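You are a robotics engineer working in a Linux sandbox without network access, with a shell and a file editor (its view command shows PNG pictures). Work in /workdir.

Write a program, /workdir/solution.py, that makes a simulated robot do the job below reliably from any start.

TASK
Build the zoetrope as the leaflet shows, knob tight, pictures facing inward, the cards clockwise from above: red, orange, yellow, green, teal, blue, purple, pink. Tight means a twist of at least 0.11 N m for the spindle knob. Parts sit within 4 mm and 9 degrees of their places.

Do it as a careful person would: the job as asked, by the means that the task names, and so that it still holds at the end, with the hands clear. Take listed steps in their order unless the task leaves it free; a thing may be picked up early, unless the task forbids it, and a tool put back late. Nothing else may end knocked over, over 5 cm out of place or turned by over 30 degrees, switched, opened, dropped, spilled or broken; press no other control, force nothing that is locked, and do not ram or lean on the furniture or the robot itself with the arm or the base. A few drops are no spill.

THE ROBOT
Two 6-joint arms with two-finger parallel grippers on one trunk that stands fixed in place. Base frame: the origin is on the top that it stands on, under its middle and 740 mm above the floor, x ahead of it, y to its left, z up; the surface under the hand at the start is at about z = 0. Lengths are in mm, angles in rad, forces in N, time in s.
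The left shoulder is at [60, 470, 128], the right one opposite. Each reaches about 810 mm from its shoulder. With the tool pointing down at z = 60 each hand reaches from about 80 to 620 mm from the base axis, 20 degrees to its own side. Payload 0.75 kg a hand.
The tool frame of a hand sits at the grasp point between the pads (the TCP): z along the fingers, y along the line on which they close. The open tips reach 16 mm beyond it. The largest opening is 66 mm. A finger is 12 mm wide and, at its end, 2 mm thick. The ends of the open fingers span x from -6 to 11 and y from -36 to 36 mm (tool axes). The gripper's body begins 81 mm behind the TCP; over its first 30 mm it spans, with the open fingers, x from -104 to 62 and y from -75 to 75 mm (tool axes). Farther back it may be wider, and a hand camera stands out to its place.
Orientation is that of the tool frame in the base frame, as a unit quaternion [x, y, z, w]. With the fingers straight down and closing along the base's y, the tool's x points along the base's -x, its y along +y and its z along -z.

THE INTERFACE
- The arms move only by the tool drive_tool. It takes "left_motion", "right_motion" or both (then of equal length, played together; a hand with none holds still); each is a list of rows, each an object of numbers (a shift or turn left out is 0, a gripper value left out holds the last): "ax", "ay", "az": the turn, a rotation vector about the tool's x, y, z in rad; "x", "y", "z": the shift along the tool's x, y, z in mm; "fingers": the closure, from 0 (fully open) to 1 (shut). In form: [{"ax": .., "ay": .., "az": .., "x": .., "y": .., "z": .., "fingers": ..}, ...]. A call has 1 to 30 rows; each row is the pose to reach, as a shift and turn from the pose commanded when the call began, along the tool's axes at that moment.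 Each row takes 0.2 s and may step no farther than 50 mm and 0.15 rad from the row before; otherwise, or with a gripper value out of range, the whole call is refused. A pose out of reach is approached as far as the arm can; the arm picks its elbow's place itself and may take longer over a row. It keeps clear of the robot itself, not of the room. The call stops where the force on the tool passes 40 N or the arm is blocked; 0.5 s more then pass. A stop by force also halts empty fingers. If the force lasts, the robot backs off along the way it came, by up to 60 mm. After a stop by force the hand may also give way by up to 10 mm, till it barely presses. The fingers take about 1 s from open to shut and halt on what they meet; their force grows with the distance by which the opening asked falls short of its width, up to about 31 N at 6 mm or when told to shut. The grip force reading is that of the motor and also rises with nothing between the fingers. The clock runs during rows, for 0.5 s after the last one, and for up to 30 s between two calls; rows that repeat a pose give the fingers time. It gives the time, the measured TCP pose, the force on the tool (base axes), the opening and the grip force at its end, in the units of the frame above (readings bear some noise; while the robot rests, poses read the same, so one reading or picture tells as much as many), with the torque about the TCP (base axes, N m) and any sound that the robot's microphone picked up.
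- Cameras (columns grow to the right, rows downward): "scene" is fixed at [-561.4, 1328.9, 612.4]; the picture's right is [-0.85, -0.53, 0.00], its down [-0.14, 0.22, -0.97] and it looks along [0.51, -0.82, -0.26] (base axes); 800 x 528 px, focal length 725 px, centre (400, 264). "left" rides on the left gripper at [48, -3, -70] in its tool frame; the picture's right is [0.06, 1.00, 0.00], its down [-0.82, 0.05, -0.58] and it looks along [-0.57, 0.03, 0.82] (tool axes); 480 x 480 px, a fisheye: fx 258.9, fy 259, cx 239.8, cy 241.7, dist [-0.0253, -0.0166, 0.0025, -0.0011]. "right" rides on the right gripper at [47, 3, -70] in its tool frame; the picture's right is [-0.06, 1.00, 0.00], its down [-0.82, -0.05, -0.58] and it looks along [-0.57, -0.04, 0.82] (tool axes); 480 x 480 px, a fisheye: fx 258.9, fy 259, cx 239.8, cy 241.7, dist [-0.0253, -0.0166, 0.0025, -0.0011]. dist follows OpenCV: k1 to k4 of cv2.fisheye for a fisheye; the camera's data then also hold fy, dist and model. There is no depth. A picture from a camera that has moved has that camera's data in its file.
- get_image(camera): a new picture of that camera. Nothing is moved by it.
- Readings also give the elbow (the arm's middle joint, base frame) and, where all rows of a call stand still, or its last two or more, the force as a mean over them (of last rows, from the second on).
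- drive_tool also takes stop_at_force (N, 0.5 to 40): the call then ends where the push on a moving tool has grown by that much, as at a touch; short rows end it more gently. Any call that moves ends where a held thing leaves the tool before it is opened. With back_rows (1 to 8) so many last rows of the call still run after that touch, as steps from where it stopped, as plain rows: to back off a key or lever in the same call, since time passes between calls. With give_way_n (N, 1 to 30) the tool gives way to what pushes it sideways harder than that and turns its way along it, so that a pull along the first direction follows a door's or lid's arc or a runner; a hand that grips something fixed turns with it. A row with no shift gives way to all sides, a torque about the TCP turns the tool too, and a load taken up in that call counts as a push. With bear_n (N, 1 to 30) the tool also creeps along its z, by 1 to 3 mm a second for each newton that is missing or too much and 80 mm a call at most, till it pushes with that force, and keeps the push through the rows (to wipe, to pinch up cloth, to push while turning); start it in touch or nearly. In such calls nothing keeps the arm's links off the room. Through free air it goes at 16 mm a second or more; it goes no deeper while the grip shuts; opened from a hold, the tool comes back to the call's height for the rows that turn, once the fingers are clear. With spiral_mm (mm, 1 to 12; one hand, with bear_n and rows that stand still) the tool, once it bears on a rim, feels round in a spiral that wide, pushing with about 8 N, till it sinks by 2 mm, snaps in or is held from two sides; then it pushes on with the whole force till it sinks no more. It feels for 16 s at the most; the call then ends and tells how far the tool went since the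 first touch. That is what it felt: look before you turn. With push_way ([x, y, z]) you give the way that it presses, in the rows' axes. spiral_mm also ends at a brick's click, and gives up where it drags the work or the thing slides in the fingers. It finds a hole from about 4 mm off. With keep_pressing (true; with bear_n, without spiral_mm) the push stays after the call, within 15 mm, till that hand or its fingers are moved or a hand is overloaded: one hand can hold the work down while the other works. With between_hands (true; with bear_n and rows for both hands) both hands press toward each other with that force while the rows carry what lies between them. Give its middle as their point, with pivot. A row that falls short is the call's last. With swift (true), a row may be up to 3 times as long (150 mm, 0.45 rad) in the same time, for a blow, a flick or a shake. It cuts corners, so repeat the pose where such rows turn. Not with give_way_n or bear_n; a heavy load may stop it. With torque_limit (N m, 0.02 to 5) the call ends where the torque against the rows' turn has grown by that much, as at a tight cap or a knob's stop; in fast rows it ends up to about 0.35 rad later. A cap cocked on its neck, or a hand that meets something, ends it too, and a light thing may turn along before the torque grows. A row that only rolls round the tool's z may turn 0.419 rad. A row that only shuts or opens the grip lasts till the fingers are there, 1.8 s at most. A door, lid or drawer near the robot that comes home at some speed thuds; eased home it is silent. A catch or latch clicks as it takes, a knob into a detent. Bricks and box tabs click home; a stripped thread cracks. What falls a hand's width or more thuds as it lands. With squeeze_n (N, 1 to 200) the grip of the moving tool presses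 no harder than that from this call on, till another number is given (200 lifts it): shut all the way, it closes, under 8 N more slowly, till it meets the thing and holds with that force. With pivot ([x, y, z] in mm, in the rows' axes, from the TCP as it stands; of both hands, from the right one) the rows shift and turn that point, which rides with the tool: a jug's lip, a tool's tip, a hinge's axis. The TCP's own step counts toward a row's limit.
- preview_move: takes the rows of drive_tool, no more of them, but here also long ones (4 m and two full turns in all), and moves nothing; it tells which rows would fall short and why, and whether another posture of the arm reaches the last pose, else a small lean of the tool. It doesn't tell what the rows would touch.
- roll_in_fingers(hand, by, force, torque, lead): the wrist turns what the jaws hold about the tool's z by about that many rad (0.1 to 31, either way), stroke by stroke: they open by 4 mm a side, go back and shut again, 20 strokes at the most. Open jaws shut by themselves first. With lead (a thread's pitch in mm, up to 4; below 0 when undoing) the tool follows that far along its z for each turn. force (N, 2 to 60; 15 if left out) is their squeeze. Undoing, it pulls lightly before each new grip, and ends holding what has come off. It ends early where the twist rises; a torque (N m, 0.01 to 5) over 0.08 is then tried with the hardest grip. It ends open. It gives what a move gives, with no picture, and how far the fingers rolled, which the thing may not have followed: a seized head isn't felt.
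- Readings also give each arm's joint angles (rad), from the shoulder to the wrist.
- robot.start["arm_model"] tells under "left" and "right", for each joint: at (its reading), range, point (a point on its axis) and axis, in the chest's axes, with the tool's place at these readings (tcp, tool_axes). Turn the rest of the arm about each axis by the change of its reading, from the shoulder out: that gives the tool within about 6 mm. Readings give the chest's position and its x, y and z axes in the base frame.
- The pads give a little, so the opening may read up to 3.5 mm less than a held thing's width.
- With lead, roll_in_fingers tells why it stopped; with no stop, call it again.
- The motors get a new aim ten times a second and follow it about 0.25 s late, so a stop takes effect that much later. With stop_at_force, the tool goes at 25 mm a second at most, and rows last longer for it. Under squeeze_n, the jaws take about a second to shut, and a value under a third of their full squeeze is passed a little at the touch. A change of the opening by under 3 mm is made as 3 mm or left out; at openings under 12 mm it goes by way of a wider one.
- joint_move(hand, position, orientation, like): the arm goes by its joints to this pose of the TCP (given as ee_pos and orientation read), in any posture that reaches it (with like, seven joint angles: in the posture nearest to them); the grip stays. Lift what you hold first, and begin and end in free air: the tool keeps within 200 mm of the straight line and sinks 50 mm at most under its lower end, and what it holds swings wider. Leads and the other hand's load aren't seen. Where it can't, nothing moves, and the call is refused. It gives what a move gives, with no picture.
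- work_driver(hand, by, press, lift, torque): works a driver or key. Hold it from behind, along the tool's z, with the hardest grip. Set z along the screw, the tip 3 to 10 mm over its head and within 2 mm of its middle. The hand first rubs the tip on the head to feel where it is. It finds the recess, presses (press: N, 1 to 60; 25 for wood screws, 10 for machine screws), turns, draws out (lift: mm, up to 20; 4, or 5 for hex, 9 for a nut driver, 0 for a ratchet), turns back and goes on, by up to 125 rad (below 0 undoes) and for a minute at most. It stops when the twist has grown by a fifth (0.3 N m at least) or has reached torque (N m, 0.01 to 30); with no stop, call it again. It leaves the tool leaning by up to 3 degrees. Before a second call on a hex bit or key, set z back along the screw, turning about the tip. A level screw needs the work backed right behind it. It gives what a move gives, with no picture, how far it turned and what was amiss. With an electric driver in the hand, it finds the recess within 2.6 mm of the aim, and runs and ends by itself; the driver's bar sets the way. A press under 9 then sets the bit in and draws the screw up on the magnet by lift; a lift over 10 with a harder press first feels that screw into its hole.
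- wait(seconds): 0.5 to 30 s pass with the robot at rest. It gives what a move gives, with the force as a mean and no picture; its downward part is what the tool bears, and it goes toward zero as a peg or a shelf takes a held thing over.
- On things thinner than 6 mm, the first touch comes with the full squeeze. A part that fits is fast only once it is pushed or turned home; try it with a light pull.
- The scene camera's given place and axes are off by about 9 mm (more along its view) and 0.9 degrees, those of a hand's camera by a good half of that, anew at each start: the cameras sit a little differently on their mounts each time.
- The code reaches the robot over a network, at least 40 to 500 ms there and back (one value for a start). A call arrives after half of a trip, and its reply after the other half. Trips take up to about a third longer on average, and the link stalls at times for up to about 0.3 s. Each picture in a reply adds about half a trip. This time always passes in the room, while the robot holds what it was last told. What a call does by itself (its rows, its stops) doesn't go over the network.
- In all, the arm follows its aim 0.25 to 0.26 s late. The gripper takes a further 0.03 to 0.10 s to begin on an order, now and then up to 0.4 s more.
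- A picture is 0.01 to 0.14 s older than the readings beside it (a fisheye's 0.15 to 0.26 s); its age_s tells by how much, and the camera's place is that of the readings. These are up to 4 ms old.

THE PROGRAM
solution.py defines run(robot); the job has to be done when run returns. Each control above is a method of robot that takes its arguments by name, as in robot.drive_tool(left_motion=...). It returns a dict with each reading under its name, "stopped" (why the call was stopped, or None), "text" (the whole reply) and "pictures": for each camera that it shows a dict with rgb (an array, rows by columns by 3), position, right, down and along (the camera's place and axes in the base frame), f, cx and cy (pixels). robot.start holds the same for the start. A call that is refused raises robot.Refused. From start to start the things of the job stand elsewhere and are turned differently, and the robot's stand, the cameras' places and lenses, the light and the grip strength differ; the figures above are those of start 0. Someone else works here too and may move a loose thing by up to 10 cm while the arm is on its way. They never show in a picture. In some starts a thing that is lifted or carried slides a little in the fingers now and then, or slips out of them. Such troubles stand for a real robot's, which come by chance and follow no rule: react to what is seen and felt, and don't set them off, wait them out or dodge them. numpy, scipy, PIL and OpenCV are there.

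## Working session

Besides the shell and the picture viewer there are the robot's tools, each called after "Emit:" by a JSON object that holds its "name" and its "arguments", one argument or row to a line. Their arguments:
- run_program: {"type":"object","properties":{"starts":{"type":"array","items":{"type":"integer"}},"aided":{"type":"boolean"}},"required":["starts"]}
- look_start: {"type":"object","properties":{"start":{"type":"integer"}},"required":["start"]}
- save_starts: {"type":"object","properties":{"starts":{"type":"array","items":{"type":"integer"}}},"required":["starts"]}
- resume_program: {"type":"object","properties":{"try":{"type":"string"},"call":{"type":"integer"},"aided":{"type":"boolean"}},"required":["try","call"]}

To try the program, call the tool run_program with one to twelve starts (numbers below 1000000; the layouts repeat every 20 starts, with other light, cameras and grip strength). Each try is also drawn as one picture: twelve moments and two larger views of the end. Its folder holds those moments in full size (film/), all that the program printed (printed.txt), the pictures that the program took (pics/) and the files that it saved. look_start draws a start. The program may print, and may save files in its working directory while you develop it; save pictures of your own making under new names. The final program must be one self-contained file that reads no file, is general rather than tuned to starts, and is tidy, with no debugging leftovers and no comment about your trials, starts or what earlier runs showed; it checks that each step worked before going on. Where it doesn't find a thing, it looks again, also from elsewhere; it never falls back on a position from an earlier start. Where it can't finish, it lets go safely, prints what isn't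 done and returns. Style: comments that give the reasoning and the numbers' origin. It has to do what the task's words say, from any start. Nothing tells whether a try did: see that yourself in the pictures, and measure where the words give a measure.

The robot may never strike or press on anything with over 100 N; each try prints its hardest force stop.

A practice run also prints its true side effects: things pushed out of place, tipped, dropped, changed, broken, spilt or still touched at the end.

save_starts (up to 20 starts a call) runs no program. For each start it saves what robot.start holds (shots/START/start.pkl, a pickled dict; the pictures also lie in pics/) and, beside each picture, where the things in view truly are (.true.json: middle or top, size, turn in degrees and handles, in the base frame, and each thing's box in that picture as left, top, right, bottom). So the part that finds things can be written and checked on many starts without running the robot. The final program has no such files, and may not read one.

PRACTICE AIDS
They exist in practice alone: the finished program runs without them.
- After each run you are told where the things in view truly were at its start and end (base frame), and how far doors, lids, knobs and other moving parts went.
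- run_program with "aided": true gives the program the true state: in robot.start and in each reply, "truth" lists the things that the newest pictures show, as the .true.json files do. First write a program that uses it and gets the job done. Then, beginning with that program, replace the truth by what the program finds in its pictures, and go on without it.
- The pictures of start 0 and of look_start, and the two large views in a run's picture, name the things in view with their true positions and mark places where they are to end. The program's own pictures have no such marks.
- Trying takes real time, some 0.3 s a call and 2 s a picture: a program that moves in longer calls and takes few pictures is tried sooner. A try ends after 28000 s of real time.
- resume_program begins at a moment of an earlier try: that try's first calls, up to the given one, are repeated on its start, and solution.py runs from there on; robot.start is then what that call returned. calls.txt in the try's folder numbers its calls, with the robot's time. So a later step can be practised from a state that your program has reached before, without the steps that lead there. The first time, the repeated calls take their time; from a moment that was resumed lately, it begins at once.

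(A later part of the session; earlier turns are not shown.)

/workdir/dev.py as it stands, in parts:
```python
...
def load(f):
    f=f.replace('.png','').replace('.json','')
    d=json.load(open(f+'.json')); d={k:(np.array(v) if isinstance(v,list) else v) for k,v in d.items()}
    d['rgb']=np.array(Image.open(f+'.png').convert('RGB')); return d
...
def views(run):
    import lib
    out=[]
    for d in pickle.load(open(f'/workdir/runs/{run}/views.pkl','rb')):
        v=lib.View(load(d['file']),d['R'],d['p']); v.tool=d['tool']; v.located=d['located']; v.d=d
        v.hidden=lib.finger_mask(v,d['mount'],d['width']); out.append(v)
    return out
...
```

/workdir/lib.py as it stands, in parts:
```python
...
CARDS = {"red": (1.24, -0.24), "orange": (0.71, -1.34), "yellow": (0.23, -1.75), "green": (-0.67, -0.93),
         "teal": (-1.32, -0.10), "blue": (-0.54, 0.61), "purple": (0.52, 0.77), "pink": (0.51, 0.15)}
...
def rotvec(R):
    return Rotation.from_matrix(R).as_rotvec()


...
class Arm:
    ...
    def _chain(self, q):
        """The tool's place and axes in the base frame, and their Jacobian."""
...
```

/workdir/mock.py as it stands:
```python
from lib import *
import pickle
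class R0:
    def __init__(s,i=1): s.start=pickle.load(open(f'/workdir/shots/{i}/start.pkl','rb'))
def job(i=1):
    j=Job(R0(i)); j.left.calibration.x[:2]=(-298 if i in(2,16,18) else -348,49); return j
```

Emit:
{"name": "run_program", "arguments": {
  "starts": [18,12,9,14],
  "aided": true
}}

```text
start 18: the program ran to its end; ended at 1080 s after 728 calls; force stops 0; side effects: none; picture: runs/029_start18/film.png
truly, at the start (base frame, mm): bearing collar middle [110.0, -82.0, 8.0], turned 85.0 degrees; slotted turntable middle [230.0, 240.0, 22.0], turned 72.0 degrees; red picture card middle [383.0, 161.0, 49.0], turned -90.0 degrees; orange picture card middle [298.0, -199.0, 49.0], turned -90.0 degrees; yellow picture card middle [383.0, -184.0, 49.0], turned -90.0 degrees; green picture card middle [383.0, 91.0, 49.0], turned -90.0 degrees; teal picture card middle [298.0, -284.0, 49.0], turned -90.0 degrees; blue picture card middle [383.0, -324.0, 49.0], turned -90.0 degrees; purple picture card middle [383.0, 231.0, 49.0], turned -90.0 degrees; pink picture card middle [383.0, -254.0, 49.0], turned -90.0 degrees; spindle knob middle [218.0, 54.0, 14.0], turned -87.0 degrees; spindle stand middle [308.0, -49.0, 45.0], turned -90.0 degrees; zoetrope kit board middle [298.0, -49.0, 13.0], turned -90.0 degrees; zoetrope leaflet middle [565.0, 61.0, 133.0], turned -88.0 degrees
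truly, at the end (base frame, mm): slotted turntable middle [307.0, -48.0, 56.0], turned -91.0 degrees; red picture card middle [306.0, -110.0, 81.0], turned 179.0 degrees; orange picture card middle [263.0, -92.0, 81.0], turned 134.0 degrees; yellow picture card middle [245.0, -47.0, 81.0], turned 89.0 degrees; green picture card middle [264.0, -4.0, 81.0], turned 44.0 degrees; teal picture card middle [309.0, 14.0, 81.0], turned -1.0 degrees; blue picture card middle [352.0, -5.0, 81.0], turned -46.0 degrees; purple picture card middle [369.0, -49.0, 81.0], turned -91.0 degrees; pink picture card middle [350.0, -93.0, 81.0], turned -136.0 degrees; spindle knob middle [307.0, -49.0, 79.0], turned -96.0 degrees; spindle stand middle [307.0, -49.0, 45.0], turned -90.0 degrees; zoetrope kit board middle [298.0, -49.0, 13.0], turned -90.0 degrees; zoetrope leaflet middle [565.0, 61.0, 133.0], turned -88.0 degrees
The zoetrope is built.

start 12: the program ran to its end; ended at 1648 s after 1102 calls; force stops 0; side effects: none; picture: runs/029_start12/film.png
truly, at the start (base frame, mm): bearing collar middle [137.0, -70.0, 8.0], turned 68.0 degrees; slotted turntable middle [320.0, 271.0, 22.0], turned -171.0 degrees; red picture card middle [433.0, 161.0, 49.0], turned -90.0 degrees; orange picture card middle [348.0, -199.0, 49.0], turned -90.0 degrees; yellow picture card middle [433.0, -184.0, 49.0], turned -90.0 degrees; green picture card middle [433.0, 91.0, 49.0], turned -90.0 degrees; teal picture card middle [348.0, -284.0, 49.0], turned -90.0 degrees; blue picture card middle [433.0, -324.0, 49.0], turned -90.0 degrees; purple picture card middle [433.0, 231.0, 49.0], turned -90.0 degrees; pink picture card middle [433.0, -254.0, 49.0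], turned -90.0 degrees; spindle knob middle [280.0, -53.0, 14.0], turned 98.0 degrees; spindle stand middle [358.0, -49.0, 45.0], turned -90.0 degrees; zoetrope kit board middle [348.0, -49.0, 13.0], turned -90.0 degrees; zoetrope leaflet middle [639.0, -21.0, 133.0], turned -98.0 degrees
truly, at the end (base frame, mm): slotted turntable middle [357.0, -49.0, 56.0], turned 46.0 degrees; red picture card middle [359.0, -111.0, 81.0], turned -179.0 degrees; orange picture card middle [315.0, -94.0, 81.0], turned 136.0 degrees; yellow picture card middle [294.0, -51.0, 81.0], turned 91.0 degrees; green picture card middle [312.0, -7.0, 81.0], turned 46.0 degrees; teal picture card middle [356.0, 13.0, 81.0], turned 2.0 degrees; blue picture card middle [398.0, -7.0, 81.0], turned -44.0 degrees; purple picture card middle [420.0, -48.0, 81.0], turned -89.0 degrees; pink picture card middle [402.0, -92.0, 81.0], turned -134.0 degrees; spindle knob middle [358.0, -49.0, 79.0], turned 93.0 degrees; spindle stand middle [358.0, -49.0, 45.0], turned -90.0 degrees; zoetrope kit board middle [348.0, -49.0, 13.0], turned -90.0 degrees
The zoetrope is built.

start 9: the program ran to its end; ended at 893 s after 628 calls; force stops 0; side effects: none; picture: runs/029_start9/film.png
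truly, at the start (base frame, mm): bearing collar middle [267.0, -125.0, 15.0], turned -107.0 degrees; slotted turntable middle [316.0, 120.0, 22.0], turned -46.0 degrees; red picture card middle [433.0, 161.0, 49.0], turned -90.0 degrees; orange picture card middle [348.0, -199.0, 49.0], turned -90.0 degrees; yellow picture card middle [433.0, -184.0, 49.0], turned -90.0 degrees; green picture card middle [433.0, 91.0, 49.0], turned -90.0 degrees; teal picture card middle [348.0, -284.0, 49.0], turned -90.0 degrees; blue picture card middle [433.0, -324.0, 49.0], turned -90.0 degrees; purple picture card middle [433.0, 231.0, 49.0], turned -90.0 degrees; pink picture card middle [433.0, -254.0, 49.0], turned -90.0 degrees; spindle knob middle [369.0, -336.0, 14.0], turned -87.0 degrees; spindle stand middle [358.0, -49.0, 45.0], turned -90.0 degrees; zoetrope kit board middle [348.0, -49.0, 13.0], turned -90.0 degrees; zoetrope leaflet middle [642.0, -71.0, 133.0], turned -101.0 degrees
truly, at the end (base frame, mm): slotted turntable middle [358.0, -50.0, 56.0], turned 71.0 degrees; red picture card middle [300.0, -29.0, 81.0], turned 71.0 degrees; orange picture card middle [331.0, 6.0, 81.0], turned 26.0 degrees; yellow picture card middle [378.0, 9.0, 81.0], turned -19.0 degrees; green picture card middle [433.0, 91.0, 49.0], turned -89.0 degrees; teal picture card middle [348.0, -284.0, 49.0], turned -90.0 degrees; blue picture card middle [433.0, -324.0, 49.0], turned -90.0 degrees; purple picture card middle [433.0, 231.0, 49.0], turned -90.0 degrees; pink picture card middle [433.0, -254.0, 49.0], turned -90.0 degrees; spindle knob middle [358.0, -49.0, 79.0], turned 5.0 degrees; spindle stand middle [358.0, -49.0, 45.0], turned -90.0 degrees; zoetrope kit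 board middle [348.0, -49.0, 13.0], turned -90.0 degrees
Stopped: the green card has missed its slot. Not done: green card, teal card, blue card, purple card, pink card

start 14: the program ran to its end; ended at 1177 s after 738 calls; force stops 0; side effects: none; picture: runs/029_start14/film.png
truly, at the start (base frame, mm): bearing collar middle [209.0, -167.0, 12.0], turned 130.0 degrees; slotted turntable middle [275.0, 151.0, 22.0], turned 142.0 degrees; red picture card middle [433.0, 161.0, 49.0], turned -90.0 degrees; orange picture card middle [348.0, -199.0, 49.0], turned -90.0 degrees; yellow picture card middle [433.0, -184.0, 49.0], turned -90.0 degrees; green picture card middle [433.0, 91.0, 49.0], turned -90.0 degrees; teal picture card middle [348.0, -284.0, 49.0], turned -90.0 degrees; blue picture card middle [433.0, -324.0, 49.0], turned -90.0 degrees; purple picture card middle [433.0, 231.0, 49.0], turned -90.0 degrees; pink picture card middle [433.0, -254.0, 49.0], turned -90.0 degrees; spindle knob middle [297.0, -241.0, 14.0], turned -81.0 degrees; spindle stand middle [358.0, -49.0, 45.0], turned -90.0 degrees; zoetrope kit board middle [348.0, -49.0, 13.0], turned -90.0 degrees; zoetrope leaflet middle [611.0, -140.0, 133.0], turned -86.0 degrees
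truly, at the end (base frame, mm): slotted turntable middle [357.0, -49.0, 56.0], turned -2.0 degrees; red picture card middle [355.0, -111.0, 81.0], turned 178.0 degrees; orange picture card middle [312.0, -91.0, 81.0], turned 133.0 degrees; yellow picture card middle [295.0, -47.0, 81.0], turned 88.0 degrees; green picture card middle [317.0, -5.0, 81.0], turned 43.0 degrees; teal picture card middle [359.0, 13.0, 81.0], turned -2.0 degrees; blue picture card middle [403.0, -7.0, 81.0], turned -47.0 degrees; purple picture card middle [419.0, -51.0, 81.0], turned -92.0 degrees; pink picture card middle [399.0, -94.0, 81.0], turned -136.0 degrees; spindle knob middle [357.0, -49.0, 79.0], turned -17.0 degrees; spindle stand middle [357.0, -49.0, 45.0], turned -90.0 degrees; zoetrope kit board middle [348.0, -49.0, 13.0], turned -90.0 degrees; zoetrope leaflet middle [611.0, -140.0, 133.0], turned -86.0 degrees
The zoetrope is built.
```

```bash
cd /workdir; python3 sm.py 029 | cut -c1-420; cat > t38.py <<'EOF'
import pickle,numpy as np,sys,glob
np.set_printoptions(precision=1,suppress=True,linewidth=200,floatmode='fixed')
for d in sorted(glob.glob('runs/%s_*'%sys.argv[1])):
    R=pickle.load(open(d+'/rec.pkl','rb'))
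    for h in ('left','right'):
        print(d[5:],h)
        for name,lo,hi in (('slow<=4',1,4),('5..8',5,8),('fast',9,99)):
            E=[];W=[]
            for r in R:
                if r['hand']!=h or r['path'] is None or not lo<=r['stride']<=hi or 'lower' in r['by'] or len(r['path'])>30 or r['stop']: continue
                p=np.vstack([r['q0'],r['path']]); tr=p[-1]-p[max(0,len(p)-4)]
                E.append((r['q']-p[-1])*1e3); W.append(np.where(np.abs(tr)>3e-3,np.sign(tr),0))
            E=np.array(E);W=np.array(W)
            def f(j,w):
                e=E[W[:,j]==w,j]; return '%4.1f±%3.1f(%2d)'%(e.mean(),e.std(),len(e)) if len(e)>1 else ' '*12
            print('  %-8s'%name,' | '.join(f(j,-1)+' '+f(j,1) for j in range(5)))
EOF
python3 t38.py 029
```

```text
029_start9  628 893.0 166 | unloc 0 | ring no 0 | tw .00 .12 .14 .16 .18 .18 .19 | knob -87 5 | cards -0/0 0/0 0/0
     ['the red card has missed its slot', 'the green card has missed its slot', 'the green card has missed its slot', 'the green card has missed its slot', 'the green card has missed its slot', 'the green card has missed its slot', 'the green card has missed its slot'] []
029_start12  1102 1647.9 295 | unloc 0 | ring no 0 | tw .02 .07 .15 .14 .18 .17 .15 .19 .19 | knob 92 93 | cards 0/0 -0/0 1/3 -0/0 0/0 -3/5 1/0 0/0
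     ['the red card has missed its slot', 'the green card has missed its slot', 'the green card has missed its slot', 'the green card has missed its slot', 'the green card has missed its slot', 'the purple card has missed its slot', 'the purple card has missed its slot', 'the pink card has missed its slot'] []
029_start14  738 1177.2 193 | unloc 3 | ring no 0 | tw .01 .12 .15 .17 .18 .17 .21 | knob -18 -17 | cards 0/0 -0/0 0/0 -3/4 0/0 0/0 0/0 -0/0
029_start18  728 1079.5 188 | unloc 2 | ring no 0 | tw .02 .13 .15 .16 .14 .17 .19 .19 | knob -97 -96 | cards 0/0 0/0 0/0 -0/0 0/0 0/0 0/0 0/0
029_start12 left
  slow<=4               -2.8±1.1( 8) | -0.7±2.0( 3)  1.2±2.8(13) |              -7.0±5.8(31) | -1.1±2.2( 5) -3.1±2.8(11) |  4.4±4.9(31)             
  5..8                  -2.7±1.8(16) |  2.2±3.8(19)  0.8±3.0(15) | -9.1±9.7(17) -6.6±5.1(17) | -3.1±2.6(15) -1.2±1.5( 6) |  3.2±4.5(17)  4.4±6.4(17)
  fast      0.0±4.4(10)  1.8±0.3( 2) |  2.6±5.2(16) -0.1±2.3( 7) |  0.8±7.0( 4) -8.4±9.1(19) | -2.5±2.0( 7) -2.0±2.7(10) |  3.8±5.4(16) -1.5±4.3( 7)
029_start12 right
  slow<=4                            |              -0.6±3.3(30) |  4.1±0.7( 2)  4.7±6.4(40) |               1.4±3.5( 7) | -3.3±5.4(44)             
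  5..8                  -1.3±1.1( 7) |  0.2±5.1(18) -0.7±3.4(20) |  5.3±9.0(27)  0.5±5.9(17) | -0.2±2.6(13)  1.3±2.6( 9) | -0.8±5.9(17) -4.8±6.9(27)
  fast     -0.6±3.0(19) -1.1±2.1(12) | -1.1±3.3(29) -0.7±4.5(19) |  5.6±7.4(17)  4.1±7.7(35) | -1.5±1.3( 9)  0.9±2.3(17) | -2.5±5.4(30) -3.1±5.0(22)
029_start14 left
  slow<=4                            |               1.9±0.7( 5) |              -2.6±2.9( 9) |              -1.7±3.0( 4) |  0.9±2.4( 9)             
  5..8                  -0.6±0.6( 4) |  1.7±3.2( 9)  1.9±3.5( 7) | -2.1±2.5( 7) -3.9±4.8( 9) | -2.5±2.9( 6) -2.8±1.9( 3) |  3.5±4.8( 9) -1.9±3.0( 7)
  fast      2.5±2.0( 9)  1.1±2.1( 3) |  1.0±4.6( 9)  1.9±3.3( 7) | -10.9±6.0( 4) -1.8±5.9(12) | -2.5±1.6( 5) -0.9±1.5( 8) |  2.0±4.8( 9)  0.1±5.2( 7)
029_start14 right
  slow<=4                            |  9.9±1.8( 2)  2.1±2.9(22) |              -2.4±5.4(41) |              -0.6±3.0( 6) |  3.7±4.0(41)             
  5..8      2.4±1.7( 5) -0.3±1.5( 5) |  1.1±2.7(16)  0.9±3.0(14) | -2.1±4.5(19) -1.0±2.9(15) | -2.5±3.2(11) -1.9±2.8( 8) |  2.5±3.2(15) -1.3±4.1(20)
  fast      2.7±2.6(18) -0.6±1.8(13) |  1.9±3.4(27)  0.3±3.8(17) |  2.9±6.2(19) -0.7±3.7(32) | -1.5±2.4(12)  2.0±1.1(16) |  2.3±3.5(28) -3.6±4.9(18)
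029_start18 left
  slow<=4               -0.3±1.4( 2) |              -0.9±1.4( 7) |              -0.1±2.4( 8) |  3.9±6.9( 2)  2.4±1.2( 3) |  2.1±2.5( 8)             
  5..8                  -3.0±1.4( 4) | -3.0±1.4( 7) -0.2±1.5( 7) |  2.8±2.6( 7) -1.3±2.8( 8) | -1.3±2.8( 7) -0.5±3.4( 7) |  3.3±3.1( 8) -2.6±2.0( 7)
  fast     -0.3±2.5( 8) -0.9±0.6( 5) | -4.1±3.2( 7)  0.4±2.9( 8) |  2.2±7.5( 4)  0.2±2.7(13) |  2.3±3.6( 5)  0.8±2.2( 9) |  0.3±4.4( 9) -2.0±3.3( 8)
029_start18 right
  slow<=4                            |               1.5±2.3(26) |              -1.4±3.6(41) |  2.7±2.2( 3)  0.2±2.2( 7) |  1.1±3.7(41)             
  5..8                  -0.1±0.7( 5) |  0.5±3.8(22)  1.0±3.1(12) |  0.3±3.5(22) -1.6±5.1(14) | -0.4±2.1(11)  0.0±2.7(14) |  1.0±5.1(14) -1.3±4.1(22)
  fast      2.0±2.5(20) -0.4±1.8(11) | -0.2±3.5(34)  1.0±3.1(16) |  4.4±4.1(17)  1.0±4.5(34) |  0.3±2.3(15)  1.4±1.5(18) | -1.4±4.7(28) -3.3±2.9(20)
029_start9 left
  slow<=4   3.8±1.0( 2)              |  6.0±2.8( 5)  1.0±2.3( 3) |              -8.7±6.6(16) |  1.0±2.1( 3)  0.6±0.8( 3) |  4.1±4.8(16)             
  5..8                   0.1±2.4(10) |  4.6±2.9(10)  3.6±3.6(10) | -6.4±5.2(12) -7.8±7.5(14) |  0.4±3.4( 9)  1.5±2.1( 4) |  3.4±5.4(13)  1.7±4.3(13)
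  fast      2.9±3.9( 9)  0.3±3.5( 3) |  4.1±6.6(13) -1.1±8.6( 8) |  8.2±14.3( 5) -6.7±10.1(16) |  2.3±2.5( 4)  1.5±2.0( 9) |  3.2±6.7(14) -5.8±5.7( 6)
029_start9 right
  slow<=4                            |               1.3±3.1(17) |               0.5±5.3(27) |               1.5±0.8( 4) |  1.2±5.4(27)             
  5..8                  -1.3±1.5( 4) |  0.6±2.5(14) -0.1±1.8(10) |  2.4±5.2(18) -0.2±4.1( 8) | -0.7±1.5( 8)  0.4±5.1( 3) |  2.7±2.6( 8) -2.3±3.6(18)
  fast      0.2±4.3(11) -0.8±2.3( 8) |  1.5±4.9(14) -0.1±3.4(11) |  2.9±5.7(11) -3.2±5.9(16) | -2.0±2.1( 4)  0.6±1.1( 7) |  4.0±3.8(15) -1.1±4.6(11)
```

```bash
cd /workdir && cat > t39.py <<'EOF'
import pickle,numpy as np,sys,glob
np.set_printoptions(precision=0,suppress=True,linewidth=200,floatmode='fixed',sign=' ')
d,h,t0,t1=sys.argv[1:5]
R=pickle.load(open('runs/'+d+'/rec.pkl','rb'))
f=lambda v:' '.join('%4.0f'%x for x in v[:5]*1e3)
for r in R:
    if r['hand']!=h or not float(t0)<r['t']<float(t1): continue
    by=[b for b in r['by'] if b in('relax','nudge','lower','move','roll')]
    print('%5.0f %-6s %2d n%2d'%(r['t'],by[0] if by else '',r['stride'],len(r['c'])),'| moved',' '.join('%5.0f'%x for x in (r['q']-r['q0'])[:5]*1e3),'| q-cmd-sag',f(r['q']-r['c'][-1]-r['fr'][0]),'| err',f(r['q']-r['path'][-1]) if r['path'] is not None else '','' if r['c0'] is not None else 'RESET')
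print(f(r['fr'][0]),f(r['fr'][1]))
EOF
python3 t39.py 029_start9 left 0 760 | cut -c1-150
```

```text
    4 move   28 n 8 | moved   -30  -170   337     7  -149 | q-cmd-sag    1   13   -7   -0    1 | err   -2    0   -0   -3   -1 
    4 relax   0 n 1 | moved     0     0     2     2    -1 | q-cmd-sag    0    0    2    2   -1 | err  
    7 move   28 n 8 | moved    -3  -180   207     7   -33 | q-cmd-sag    5    5   -2    1   -1 | err    3   -6    5    4   -4 
    8 relax   0 n 1 | moved     0     0     2     0     3 | q-cmd-sag    0    0    2   -0    3 | err  
   12 move   28 n12 | moved  -189  -307   351   -13   -44 | q-cmd-sag    9    9   -8   -1    3 | err    7   -1   -0   -4    1 
   12 relax   0 n 1 | moved     0     0     0     0     0 | q-cmd-sag    0   -0   -0    0    0 | err  
   97 move   28 n 8 | moved   197   349  -107    44  -502 | q-cmd-sag    1  -12    5   -3   13 | err    3    0   -3    0   10 
   98 relax   0 n 1 | moved     0     2    -1     0     0 | q-cmd-sag    0    2   -1   -0    0 | err  
  100 move   14 n 4 | moved    -3    40    92     2  -138 | q-cmd-sag    4  -17  -10   -3   10 | err    2   -4   -2   -1    7 
  101 relax   0 n 1 | moved     0     0     0     0     7 | q-cmd-sag    0    0    0    0    7 | err  
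  103 move    6 n 6 | moved    -4    44    35     2   -80 | q-cmd-sag    1  -10  -13   -4   15 | err   -2    2   -6   -1   12 
  104 relax   0 n 1 | moved     0     0     2     0     0 | q-cmd-sag    0    0    2   -0    0 | err  
  106 move    4 n 7 | moved     4    31    33     5   -69 | q-cmd-sag    1  -14   -6   -2    7 | err    3   -2    1    1    4 
  107 relax   0 n 1 | moved     0     0     0     0     2 | q-cmd-sag    0    0    0    0    2 | err  
  112 move    8 n 5 | moved     2   -47   -47    -5    98 | q-cmd-sag    2   17    0    2    4 | err    2    4   -7   -1    7 
  115 move   28 n12 | moved   120   546 -1164   -41   623 | q-cmd-sag   -7  -34   44    8  -19 | err   -5  -18   37    5  -17 
  116 move    5 n 4 | moved     7     9    29    -8   -36 | q-cmd-sag    0  -14   -8   -0    6 | err    2    1   -1   -3    3 
  117 relax   0 n 1 | moved     0     0     2     0     1 | q-cmd-sag    0    0    2    0    1 | err  
  119 move    3 n 4 | moved     2    -2    38     0   -38 | q-cmd-sag    2   19  -11   -7    8 | err    2    3   -4   -3    6 
  120 relax   0 n 1 | moved     0     0     0     3    -2 | q-cmd-sag    0   -0   -0    3   -2 | err  
  121 nudge   0 n 1 | moved     0     0     0    -3     0 | q-cmd-sag    0   -0   -0    4   -0 | err    0    0    0    1   -0 
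  122 relax   0 n 1 | moved     0     0     0     0     2 | q-cmd-sag    0    0    0    0    2 | err  
  124 lower   3 n 5 | moved     0    -3    49    -2   -44 | q-cmd-sag    0   14    1   -2   -2 | err   -0   -2    8   -2   -4 
  125 relax   0 n 1 | moved     0     0     4     0     0 | q-cmd-sag    0    0    4    0    0 | err  
  126 nudge   0 n 1 | moved     0     0    -2     2    -8 | q-cmd-sag    0   -0   -2    6    3 | err    0    0   -2    3    0 
  128 lower   4 n 5 | moved    -2     9    44     0   -44 | q-cmd-sag   -2  -10  -12    0   11 | err   -2    6   -5    0    8 
  129 relax   0 n 1 | moved     0     1    -2     0     0 | q-cmd-sag    0    1   -2    0   -0 | err  
  132 move   12 n 5 | moved     0     9  -166     1   162 | q-cmd-sag    0  -14   10    1   -3 | err    0    2    3    1   -0 
  133 relax   0 n 1 | moved     0     0   -12     0     9 | q-cmd-sag    0   -0  -12   -0    9 | err  
  138 move   28 n17 | moved  -450 -1082  1243     4    69 | q-cmd-sag    5   10  -12   -1   -3 | err    3    1   -4    2   -1 
  443 move   28 n20 | moved   -61   602  -391   419  -410 | q-cmd-sag    6  -13   10   -4   -8 | err    4    0    3   -0   -5 
  444 relax   0 n 1 | moved    -2     0    -2     0     0 | q-cmd-sag   -2   -0   -2    0   -0 | err  
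  446 move    8 n 5 | moved     2    25    56    19   -71 | q-cmd-sag    6  -16   -5   -3    5 | err    4   -3    2    1    2 
  447 relax   0 n 1 | moved     0     1     0     2    -2 | q-cmd-sag    0    1   -0    2   -2 | err  
  450 move    3 n11 | moved     1    35    36    19   -66 | q-cmd-sag    7  -13  -12   -3    4 | err    5    1   -5    0    2 
  451 relax   0 n 1 | moved     0     2    -5     0     7 | q-cmd-sag    0    2   -5    0    7 | err  
  452 nudge   0 n 1 | moved     0     0     0   -17     1 | q-cmd-sag    0   -0   -0    3   -4 | err    0    0    0    0   -1 
  453 relax   0 n 1 | moved     0     0    -3    -2     6 | q-cmd-sag    0    0   -3   -2    6 | err  
  457 move    5 n 7 | moved    -1   -28   -47   -21    68 | q-cmd-sag   -1   17    4    1   -3 | err   -1    3   -3   -2   -0 
  461 move   28 n17 | moved   410   196  -470  -504    49 | q-cmd-sag    0   -1  -36    6   17 | err    2   15  -29    3   15 
  462 relax   0 n 1 | moved     0     0    -8    -2     5 | q-cmd-sag    0   -0   -8   -2    5 | err  
  465 move    5 n 7 | moved    22    21    22     0   -31 | q-cmd-sag   -3  -14   -9    2   -4 | err   -1    1   -2   -1   -6 
  466 relax   0 n 1 | moved     0     0    -3    -2     2 | q-cmd-sag    0   -0   -3   -2    2 | err  
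  468 move    3 n 5 | moved     0     6    21     2   -19 | q-cmd-sag    0  -13  -17   -3   10 | err   -0    3  -10   -1    8 
  468 relax   0 n 1 | moved     0     2    -2     3     5 | q-cmd-sag    0    2   -2    3    5 | err  
  470 nudge   0 n 1 | moved     0     0    -2    -5     7 | q-cmd-sag    0    0   -2    0    3 | err    0    0   -2   -3    6 
  471 relax   0 n 1 | moved     0     0    -1     0     2 | q-cmd-sag    0    0   -1   -0    2 | err  
  472 nudge   0 n 1 | moved     0     0    -4     0     1 | q-cmd-sag    0    0   -4   -6    8 | err    0    0   -4   -3    6 
  473 relax   0 n 1 | moved     0     0    -2     0     0 | q-cmd-sag    0   -0   -2   -0   -0 | err  
  474 nudge   0 n 1 | moved     0     0    -1     0     0 | q-cmd-sag    0   -0   -1   -6   -0 | err    0    0   -1   -3    0 
  475 relax   0 n 1 | moved     0     0    -2     0     0 | q-cmd-sag    0   -0   -2   -0   -0 | err  
  478 lower   3 n 8 | moved     2    14    22    -5   -47 | q-cmd-sag    2  -11  -29    1    9 | err    2    5  -22   -2    6 
  479 relax   0 n 1 | moved     0     0    -5     2     5 | q-cmd-sag    0   -0   -5    2    5 | err  
  481 move    6 n 6 | moved     2    -9   -84     5    89 | q-cmd-sag    2   18    5   -3   -6 | err    2    2   -3    0   -3 
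  483 move   28 n 5 | moved   -44   -10    16    35     2 | q-cmd-sag   -1   -6  -11    1   -0 | err   -3    9   -4   -2   -3 
  484 relax   0 n 1 | moved     0     0     0     2     2 | q-cmd-sag    0    0    0    2    2 | err  
  486 move    5 n 7 | moved    35    12    21    -9   -37 | q-cmd-sag    2  -11  -18   -1    9 | err    4    5  -10   -4    6 
  487 relax   0 n 1 | moved     0     0     0    -2     4 | q-cmd-sag    0    0    0   -2    4 | err  
  489 move    3 n 5 | moved    -2     0    32     7   -39 | q-cmd-sag    4   16  -12   -0    4 | err    1    1   -4    3    2 
  490 relax   0 n 1 | moved     0    -2     0    -2    -1 | q-cmd-sag    0   -2   -0   -2   -1 | err  
  492 nudge   0 n 1 | moved     0     0     0    -7     5 | q-cmd-sag    0   -0   -0    2   -3 | err    0    0    0   -1   -0 
  493 relax   0 n 1 | moved     0     0    -6    -3     5 | q-cmd-sag    0   -0   -6   -3    5 | err  
  494 nudge   0 n 1 | moved     0     0    -1     3     7 | q-cmd-sag    0    0   -1   -4    3 | err    0    0   -1   -1    6 
  495 relax   0 n 1 | moved     0     0    -4     0     2 | q-cmd-sag    0   -0   -4   -0    2 | err  
  498 lower   3 n 8 | moved     0    14    37    -3   -51 | q-cmd-sag    0  -11  -14    2    5 | err   -0    5   -7   -1    2 
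  498 relax   0 n 1 | moved     0     0    -2     2     4 | q-cmd-sag    0    0   -2    2    4 | err  
  502 move    8 n 6 | moved     0    -7  -103     7   113 | q-cmd-sag    0   23   -3    0    3 | err    0    7  -10    3    6 
  506 move   28 n17 | moved  -357  -881   895    58   369 | q-cmd-sag   13    5   -1   -2  -11 | err   11   -4    6    1   -8 
  736 move   28 n21 | moved    54   737  -613   382  -376 | q-cmd-sag    3  -19   -6    0    1 | err    1   -5    1    4   -2 
  736 relax   0 n 1 | moved     0     1    -1     0     4 | q-cmd-sag    0    1   -1    0    4 | err  
  738 move    8 n 5 | moved     0    28    63    16   -82 | q-cmd-sag    0  -14   -6    2    1 | err   -0    1    1    5   -2 
  740 relax   0 n 1 | moved     0     0     0    -2     3 | q-cmd-sag    0    0    0   -2    3 | err  
  743 move    3 n11 | moved     1    30    41    16   -68 | q-cmd-sag   -2  -11  -10   -1    3 | err    0    4   -3    2    0 
  744 relax   0 n 1 | moved     2     0     0    -2     0 | q-cmd-sag    2    0    0   -2   -0 | err  
  748 move    5 n 7 | moved     0   -25   -50   -12    73 | q-cmd-sag    0   17    2    9    4 | err   -0    2   -5    5    6 
  752 move   28 n17 | moved   278    65  -245  -469    -4 | q-cmd-sag   -2  -12   -4    6   -1 | err    0    3    4    3   -4 
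  753 relax   0 n 1 | moved     0     0     2     3    -3 | q-cmd-sag    0   -0    2    3   -3 | err  
  755 move    5 n 6 | moved    28    23   -10   -14    -7 | q-cmd-sag   -5   -9  -23   10   11 | err   -3    7  -16    7    9 
  756 relax   0 n 1 | moved     2     2    -9     0    10 | q-cmd-sag    2    2   -9   -0   10 | err  
  758 move    3 n 6 | moved     1    -2    44    -9   -47 | q-cmd-sag   -3   16  -13    1    5 | err   -0    1   -6   -2    2 
  759 relax   0 n 1 | moved     0     0     0    -3     2 | q-cmd-sag    0    0    0   -3    2 | err  
   0   10    8   -0   -0    2    9    7    3    3
```

```bash
cd /workdir && cat > t40.py <<'EOF'
from mock import *
from dev import load
import sys
np.set_printoptions(precision=1,suppress=True,linewidth=200,floatmode='fixed',sign=' ')
for run in sys.argv[1:]:
    j=job(int(run.split('start')[1])); D=pickle.load(open(f'runs/{run}/views.pkl','rb'))
    for arm in (j.left,j.right):
        E=[]
        for d in D:
            if d['hand']!=arm.hand: continue
            pic=load(d['file']); p,R,_=arm._chain(d['q']); Rc=np.c_[pic['right'],pic['down'],pic['along']]
            E.append(np.r_[pic['position']-(p+R@arm.stated_mount[1]),1e3*rotvec(Rotation.from_matrix(Rc).as_matrix()@(R@arm.stated_mount[0]).T)])
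        E=np.array(E); print(run,arm.hand,len(E),E.mean(0),E.std(0),np.abs(E).max(0))
print({k:(v if k!='left' else '') for k,v in j.robot.start['arm_model'].items()})
EOF
python3 t40.py 029_start9 029_start12
```

```text
029_start9 left 72 [-0.1 -0.6  0.4 -2.0  0.6 -1.1] [ 0.3  0.3  0.4  1.2  1.4  1.0] [ 0.7  1.4  1.2  5.1  3.8  3.4]
029_start9 right 96 [-0.1 -0.7  0.1  0.2  1.0 -0.1] [ 0.6  0.6  0.4  2.2  2.3  0.9] [ 1.3  2.0  1.4  5.1  5.8  2.4]
029_start12 left 124 [ 0.3  0.5  0.0  0.4  0.4 -1.5] [ 0.3  0.3  0.4  1.1  1.1  1.1] [ 1.0  1.2  1.5  5.6  4.5  3.4]
029_start12 right 173 [-0.2  0.5 -0.2  0.9 -0.7  1.7] [ 0.6  0.4  0.4  1.5  1.2  0.9] [ 1.6  1.8  1.8  6.3  5.1  3.6]
{'left': '', 'right': {'at': [0.87825, 0.15499, 0.0, 1.1788, 0.0014, 1.82143, 0.87179], 'range': [[-3.05433, 3.05433], [-1.81514, 1.22173], [0.0, 0.0], [0.03491, 3.10669], [-3.05433, 3.05433], [-1.8326, 2.19911], [-3.05433, 3.05433]], 'point': [[60.0, -470.0, -48.0], [60.0, -470.0, 0.0], [60.0, -470.0, 0.0], [127.2, -389.1, 287.2], [251.3, -239.4, 334.2], [313.4, -164.6, 357.7], [312.3, -165.6, 252.9]], 'axis': [[0.0, 0.0, 1.0], [-0.7696, 0.6385, 0.0], [0.0, 0.0, 0.0], [-0.7696, 0.6385, 0.0], [0.6207, 0.7481, 0.2347], [-0.7698, 0.6383, 0.0014], [-0.0098, -0.0096, -0.9999]], 'slides': [False, False, False, False, False, False, False], 'tcp': [311.5, -166.6, 157.9], 'tool_axes': [[-0.9999, -0.0059, 0.009], [-0.006, 0.9999, -0.0096], [-0.009, -0.0096, -0.9999]]}}
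```

```bash
cd /workdir && cat > t41.py <<'EOF'
from mock import *
import sys,glob
np.set_printoptions(precision=1,suppress=True,linewidth=200,floatmode='fixed',sign=' ')
DATA=[]
for d in sorted(glob.glob('runs/%s_*'%sys.argv[1])):
    j=job(int(d.split('start')[1])%20); R=pickle.load(open(d+'/rec.pkl','rb'))
    for arm in (j.left,j.right):
        S=[]
        for r in R:
            if r['hand']!=arm.hand: continue
            if r['c0'] is None: S.append(None)
            if r['path'] is None or len(r['path'])>30 or r['stop'] or not r['stride'] or 'lower' in r['by']: continue
            p,A,_=arm._chain(r['q']); p1,A1,_=arm._chain(r['path'][-1])
            S.append(dict(e=np.r_[p-p1,1e3*rotvec(A@A1.T)],s=r['stride'],p=p1,A=A1,card=r['load'] in CARDS and 'line_up' in r['by'] and r['stride']==3,t=r['t'],lu='line_up' in r['by'] and r['stride']==3,down=p1[2]<arm._chain(r['q0'])[0][2]))
        DATA.append((d[5:],arm.hand,S))
if __name__=='__main__':
  for name,h,S in DATA:
    print(name,h,'resets',S.count(None)); S=[s for s in S if s and s['s']<=8]
    for part in np.array_split(np.arange(len(S)),5):
        E=np.array([S[k]['e'] for k in part]); print('   t%5.0f n%2d'%(S[part[0]]['t'],len(E)),E.mean(0),E.std(0))
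EOF
python3 t41.py 029
```

```text
029_start12 left resets 0
   t  165 n14 [ 0.7  0.3  0.5  1.5 -0.2  2.0] [ 1.5  0.8  1.3  2.8  2.3  2.8]
   t  600 n13 [ 1.8  0.4  1.7 -0.0 -3.7  0.9] [ 0.8  0.9  1.4  2.4  2.8  2.6]
   t  955 n13 [ 1.6 -0.1  1.9 -0.3 -3.1  0.3] [ 0.7  1.0  1.7  2.7  2.7  3.4]
   t 1054 n13 [ 2.0  0.1  1.8  0.0 -3.5  0.9] [ 0.6  0.7  0.6  2.0  2.5  2.6]
   t 1447 n13 [ 2.3  0.2  2.8 -2.2 -3.4  1.6] [ 0.8  0.6  1.2  1.9  2.1  2.7]
029_start12 right resets 1
   t   71 n18 [ 0.5 -0.1 -0.5 -2.4  1.1  0.6] [ 0.5  0.7  1.2  2.7  2.1  2.3]
   t  437 n18 [ 0.3 -0.2 -0.3 -0.1 -0.4 -0.5] [ 0.9  0.8  0.9  2.4  2.1  2.8]
   t  849 n18 [-0.5 -0.3 -1.6 -0.6 -0.4  0.6] [ 0.7  0.8  1.6  3.2  2.5  2.0]
   t 1199 n17 [-0.4 -0.3 -1.1  2.0 -1.1  0.9] [ 0.9  0.8  1.4  3.1  2.5  2.7]
   t 1330 n17 [-0.6 -0.4 -1.5 -0.2 -0.5  1.1] [ 0.5  0.6  1.3  4.2  2.9  2.6]
029_start14 left resets 0
   t  122 n 5 [ 0.2  0.3 -0.1  2.8  2.4  1.0] [ 0.5  0.6  1.5  4.0  2.6  2.7]
   t  144 n 5 [ 0.1 -0.2 -0.2  1.7 -1.2  0.3] [ 0.2  1.0  0.7  1.5  1.9  1.6]
   t  505 n 5 [ 0.7 -0.6  0.5 -0.9 -1.1  2.2] [ 0.6  0.5  1.1  4.0  2.0  2.3]
   t  781 n 5 [ 0.1 -0.6 -0.1 -1.1 -0.5 -2.6] [ 0.5  0.4  0.6  1.2  2.5  1.1]
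   t 1044 n 5 [ 1.0 -0.5 -0.2  1.5 -2.5 -1.7] [ 0.4  0.5  0.7  3.1  2.6  1.5]
029_start14 right resets 1
   t   51 n16 [-0.3 -0.1 -1.0 -4.0  1.8 -0.5] [ 0.5  0.7  1.6  3.0  2.8  2.5]
   t  190 n15 [-0.2 -0.2 -0.1 -1.7  1.5  0.5] [ 0.6  0.5  1.0  2.5  2.1  1.8]
   t  584 n15 [-0.0  0.4  0.1 -0.1  0.7 -1.7] [ 0.7  0.6  1.1  3.0  3.2  2.6]
   t  724 n15 [-0.2 -0.1 -0.6 -2.3  2.4 -1.6] [ 1.0  0.5  1.0  2.5  3.1  2.4]
   t  964 n15 [ 0.3  0.4 -0.2 -0.8  1.3 -1.8] [ 0.6  0.6  0.8  3.0  3.3  1.9]
029_start18 left resets 0
   t   96 n 5 [ 0.1  0.1 -0.2  1.2  1.1 -0.9] [ 0.3  0.2  1.0  3.3  2.7  2.3]
   t  439 n 5 [ 0.3  0.7  0.1 -0.8  0.4  1.7] [ 0.9  0.7  0.3  1.1  2.1  3.3]
   t  467 n 5 [ 0.5  0.8  0.5  0.1  0.7  2.1] [ 0.5  0.4  0.3  1.9  2.6  2.6]
   t  703 n 4 [ 0.0  0.5  0.2 -1.3  1.0  2.5] [ 0.8  0.5  0.4  1.5  3.6  4.1]
   t  964 n 4 [ 0.5  0.4  0.3  0.4 -1.0  4.2] [ 0.3  0.3  0.5  2.7  2.5  3.3]
029_start18 right resets 1
   t   50 n16 [ 0.1  0.1 -0.7 -2.8  1.6 -1.0] [ 0.6  0.3  1.0  2.7  1.7  2.6]
   t  235 n16 [ 0.1  0.3 -0.4 -1.9 -0.1 -0.1] [ 0.4  0.5  0.9  2.3  2.2  2.9]
   t  493 n15 [ 0.0  0.2 -0.1  0.1  0.1 -0.4] [ 0.5  0.3  0.5  2.2  2.9  3.0]
   t  638 n15 [-0.3  0.1 -0.5  0.1  1.2  0.6] [ 0.5  0.4  0.9  2.3  3.0  2.6]
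   t  870 n15 [-0.8  0.5 -0.0  1.7 -0.0  0.4] [ 0.6  0.4  0.6  2.8  1.9  3.2]
029_start9 left resets 0
   t  103 n 9 [-0.3 -0.4  0.1  1.9  0.7  0.1] [ 1.2  0.9  0.5  3.2  3.0  2.6]
   t  468 n 9 [ 0.0 -1.1  0.2 -1.7  2.2  0.9] [ 0.7  0.5  0.8  2.1  2.2  2.0]
   t  758 n 8 [ 0.9 -0.8 -0.4 -0.5  0.2  1.9] [ 0.7  0.5  1.9  3.4  2.6  2.1]
   t  808 n 8 [ 0.3 -2.2  1.2 -2.6 -1.0 -0.1] [ 1.4  0.6  1.8  3.1  1.9  1.2]
   t  846 n 8 [ 0.8 -1.6  1.0 -4.2 -0.5 -1.0] [ 0.9  0.6  1.1  2.8  1.8  2.2]
029_start9 right resets 1
   t   51 n11 [-0.5 -0.7 -0.9 -2.4  2.9  0.2] [ 0.5  0.7  1.0  2.3  2.8  1.9]
   t  168 n11 [ 0.4 -0.4 -0.6 -0.1  0.4  1.9] [ 0.6  0.6  1.5  2.0  2.0  2.7]
   t  310 n11 [-0.3 -0.7 -1.7 -1.7  2.4  1.1] [ 0.3  0.5  1.0  2.0  2.1  1.7]
   t  521 n10 [ 0.2 -0.2  0.1 -0.7 -0.4  1.0] [ 0.4  0.6  1.1  3.7  2.4  2.0]
   t  608 n10 [-0.0  0.0  0.5 -0.3  1.2  1.2] [ 0.7  0.4  1.1  2.6  1.9  2.7]
```

```bash
cd /workdir && cat > t42.py <<'EOF'
from t41 import *
for smax,onlydown in ((4,0),(6,0),(8,0),(8,1),(14,0),(99,0)):
  for g in (0,.15,.25,.35,.5):
    E=[]
    for name,h,S in DATA:
        b=np.zeros(6)
        for s in S:
            if s is None: b=np.zeros(6); continue
            r=s['e']-b
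            if s['card']: E.append(r)
            if s['s']<=smax and (s['down'] or not onlydown): b+=g*np.clip(r,[-3]*3+[-6]*3,[3]*3+[6]*3)
    E=np.array(E); 
    if g or smax==4: print(smax,onlydown,g,len(E),'mean',E.mean(0),'rms',np.sqrt((E**2).mean(0)))
EOF
sed -i 's/precision=1/precision=2/' t41.py; python3 t42.py 029
```

```text
4 0 0 58 mean [ 0.89 -0.13  1.29 -0.78 -1.14  0.92] rms [ 1.42  0.99  2.08  3.63  2.77  3.16]
4 0 0.15 58 mean [ 0.43 -0.04  0.74 -0.24 -0.76 -0.28] rms [ 0.88  0.71  1.49  3.44  2.18  2.97]
4 0 0.25 58 mean [ 0.36  0.00  0.60 -0.04 -0.71 -0.49] rms [ 0.87  0.67  1.45  3.45  2.27  3.06]
4 0 0.35 58 mean [ 0.33  0.02  0.52  0.06 -0.69 -0.60] rms [ 0.90  0.65  1.45  3.48  2.36  3.18]
4 0 0.5 58 mean [ 0.32  0.03  0.44  0.11 -0.66 -0.69] rms [ 0.95  0.65  1.46  3.55  2.51  3.37]
6 0 0.15 58 mean [ 0.13  0.06  0.67 -0.33 -0.07  0.30] rms [ 0.77  0.63  1.52  3.32  2.22  2.78]
6 0 0.25 58 mean [ 0.05  0.09  0.58 -0.26  0.17  0.32] rms [ 0.77  0.61  1.51  3.28  2.38  2.78]
6 0 0.35 58 mean [-0.02  0.10  0.51 -0.26  0.39  0.37] rms [ 0.77  0.61  1.51  3.28  2.55  2.79]
6 0 0.5 58 mean [-0.11  0.11  0.44 -0.31  0.68  0.44] rms [ 0.79  0.63  1.53  3.33  2.83  2.83]
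8 0 0.15 58 mean [ 0.14  0.06  0.65 -0.33 -0.09  0.31] rms [ 0.78  0.61  1.52  3.29  2.28  2.82]
8 0 0.25 58 mean [ 0.06  0.08  0.56 -0.26  0.14  0.32] rms [ 0.78  0.59  1.51  3.26  2.43  2.82]
8 0 0.35 58 mean [-0.01  0.09  0.49 -0.26  0.36  0.36] rms [ 0.78  0.60  1.51  3.27  2.59  2.82]
8 0 0.5 58 mean [-0.10  0.11  0.43 -0.31  0.66  0.41] rms [ 0.79  0.63  1.53  3.34  2.83  2.85]
8 1 0.15 58 mean [ 0.17 -0.03  0.65 -0.38 -0.29 -0.20] rms [ 0.80  0.66  1.45  3.32  2.12  2.92]
8 1 0.25 58 mean [ 0.08  0.00  0.53 -0.27 -0.08 -0.27] rms [ 0.81  0.63  1.42  3.27  2.23  2.97]
8 1 0.35 58 mean [ 0.02  0.02  0.46 -0.24  0.11 -0.27] rms [ 0.82  0.63  1.41  3.25  2.36  3.02]
8 1 0.5 58 mean [-0.07  0.03  0.37 -0.26  0.38 -0.22] rms [ 0.83  0.64  1.41  3.26  2.57  3.05]
14 0 0.15 58 mean [ 0.13  0.06  0.70 -0.32 -0.09  0.38] rms [ 0.78  0.61  1.52  3.31  2.29  2.76]
14 0 0.25 58 mean [ 0.05  0.08  0.60 -0.26  0.16  0.39] rms [ 0.78  0.59  1.51  3.27  2.44  2.77]
14 0 0.35 58 mean [-0.01  0.09  0.52 -0.26  0.38  0.42] rms [ 0.78  0.60  1.50  3.27  2.61  2.78]
14 0 0.5 58 mean [-0.11  0.11  0.44 -0.31  0.68  0.45] rms [ 0.79  0.63  1.52  3.34  2.85  2.83]
99 0 0.15 58 mean [ 0.04  0.08  0.67 -0.18  0.04  0.24] rms [ 0.81  0.62  1.53  3.17  2.27  2.83]
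99 0 0.25 58 mean [-0.06  0.09  0.54 -0.20  0.28  0.20] rms [ 0.82  0.62  1.51  3.15  2.42  2.88]
99 0 0.35 58 mean [-0.13  0.09  0.45 -0.25  0.48  0.18] rms [ 0.84  0.64  1.52  3.18  2.57  2.93]
99 0 0.5 58 mean [-0.23  0.09  0.37 -0.32  0.74  0.19] rms [ 0.86  0.67  1.56  3.25  2.82  2.97]
```

```bash
cd /workdir && for r in 9 12; do awk '/CHECKPOINT green/,/CHECKPOINT teal/' runs/029_start$r/log.txt | grep -B2 -A3 "line_up ->" | grep -v "^--" | awk '/line_up ->/{print p2; print p1; getline a; getline b; getline c; print a; print c; print ""} {p2=p1; p1=$0}' | cut -c1-130 | sed -n 6,35p; done
```

```text
      look right -> v124  [ 9.5  0.1 77.4][ -0.1  -0.4 -12.9]  w40.0 
      see_stand v124 -> None [10.22, 0.28] [ 0.6 -0.1 45.1] 56.0 T:[10.  0. 56.] y-45 t0
    grip 0 6 -> 28.500 
    grip 40 -> 39.600 

      move left ([ 84.2 143.6  82.9] R[  0.  -24.2 -90. ]) 3 err [ 0.2 -0.8 -0.9]
      look left -> v128  [ 83.7 142.4  81.9][ -0.1 -24.1 -89.9]  w20.0 
    grip 0 -> 1.900 
  insert_card left  8.000 [call 501 t 748]

      look left -> v131  [ 53.3  43.2 129.5][ 16.9 -17.1 -45.4]  w1.9 T:[54. 42. 96.] y-45 t0
      see_stand v131 -> None [9.49, -0.56] [  0.2  -0.1 179.3] 55.9 T:[ 9.  0. 56.] y89 t0
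      move left ([ 53.6  43.6 113.5] R[ 16.9 -17.  -45.4]) 3.0 err [ 2.5 -3.7  7.9]
    look left -> v132  [ 56.2  38.9 123. ][ 17.4 -17.8 -45.5]  w1.9 T:[57. 38. 89.] y-45 t1

      look left -> v136  [ 56.2  40.3 130.2][ 15.2 -18.  -49.5]  w1.9 T:[57. 40. 96.] y-49 t0
      see_stand v136 -> None [9.51, -0.7] [  0.2  -0.  175.3] 55.9 T:[ 9. -1. 56.] y85 t0
      move left ([ 56.3  40.3 113.7] R[ 15.2 -18.  -49.5]) 3.0 err [ 2.2 -4.5  7.2]
    look left -> v137  [ 58.4  36.2 121. ][ 15.4 -18.7 -49.6]  w1.9 T:[59. 36. 87.] y-49 t0

      look left -> v142  [ 57.9  37.4 128. ][ 14.7 -18.9 -52.3]  w1.9 T:[59. 37. 94.] y-52 t0
      see_stand v142 -> None [9.49, -0.77] [  0.1  -0.1 172.7] 55.9 T:[ 9. -1. 56.] y83 t0
      move left ([ 58.2  37.4 113.5] R[ 14.7 -18.9 -52.3]) 3.0 err [ 1.9 -2.9  4.5]
    look left -> v143  [ 60.2  34.8 120.5][ 14.8 -19.4 -53.2]  w1.9 T:[62. 33. 87.] y-54 t1

      look left -> v148  [ 59.6  36.3 135.3][ 13.9 -19.5 -54. ]  w1.9 T:[60. 35. 97.] y-54 t0
      see_stand v148 -> None [9.9, -0.67] [  0.1  -0.1 170.8] 55.9 T:[10. -1. 56.] y81 t0
      move left ([ 59.7  36.1 118.1] R[ 13.9 -19.6 -53.9]) 3.0 err [ 1.7 -2.9  6.7]
    look left -> v149  [ 62.5  32.1 129.5][ 14.5 -20.4 -54. ]  w1.9 T:[64. 30. 92.] y-54 t1

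      look right -> v136  [10.3 -0.  76.7][  0.1   0.1 -13.7]  w40.0 
      see_stand v136 -> None [10.24, -0.14] [ 0.5 -0.2 43.5] 56.0 T:[10.  0. 56.] y179 t0
    grip 0 6 -> 29.400 
    grip 40 -> 40.300 

      move left ([ 84.1 142.8  82.6] R[  0.  -24.2 -90. ]) 3 err [1.3 0.9 1.2]
      look left -> v144  [ 84.3 144.5  83.4][ -0.1 -24.1 -90.2]  w19.9 
    grip 0 -> 1.700 
  insert_card left  8.000 [call 588 t 920]

      look left -> v150  [ 52.9  45.8 131.1][ 15.9 -17.  -45.6]  w1.7 T:[55. 43. 96.] y-45 t1
      see_stand v150 -> None [9.65, -0.62] [  0.2  -0.1 179.3] 55.9 T:[ 9.  0. 56.] y-46 t0
      move left ([ 53.   45.8 113.4] R[ 15.9 -17.  -45.6]) 3.0 err [ 1.9 -2.1  7.7]
    look left -> v151  [ 56.1  43.8 122. ][ 16.5 -17.6 -45.7]  w1.7 T:[59. 41. 87.] y-46 t0

      look left -> v158  [ 54.8  44.  130.7][ 14.7 -17.2 -47.5]  w1.7 T:[57. 41. 95.] y-47 t2
      see_stand v158 -> None [9.75, -0.78] [  0.2   0.  177.7] 55.8 T:[10. -1. 56.] y-47 t0
      move left ([ 54.9  44.  113.2] R[ 14.8 -17.2 -47.6]) 3.0 err [ 2.3 -2.2  6.8]
    look left -> v159  [ 57.8  40.7 123.4][ 15.4 -17.7 -48.3]  w1.7 T:[60. 38. 88.] y-49 t1

      look left -> v166  [ 56.3  41.6 127.5][ 15.  -17.6 -49.5]  w1.7 T:[58. 39. 92.] y-49 t1
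      see_stand v166 -> None [10.42, -0.98] [ -0.   -0.  175.4] 55.8 T:[10. -1. 56.] y-50 t0
      move left ([ 56.3  41.6 113.3] R[ 14.9 -17.6 -49.5]) 3.0 err [ 1.2 -2.1  6.4]
    look left -> v167  [ 57.3  39.3 120.6][ 15.2 -17.9 -50.2]  w1.7 T:[60. 37. 85.] y-50 t1

      look left -> v172  [ 56.4  41.  127.7][ 14.6 -18.2 -51.3]  w1.7 T:[59. 38. 92.] y-51 t1
      see_stand v172 -> None [10.5, -0.73] [ -0.1  -0.2 173.3] 55.9 T:[11.  0. 56.] y-52 t0
      move left ([ 56.3  40.9 113.7] R[ 14.6 -18.2 -51.3]) 3.0 err [ 2.2 -2.7  6.7]
    look left -> v173  [ 59.1  37.4 124.3][ 15.  -18.6 -52.2]  w1.7 T:[62. 34. 89.] y-52 t0
```

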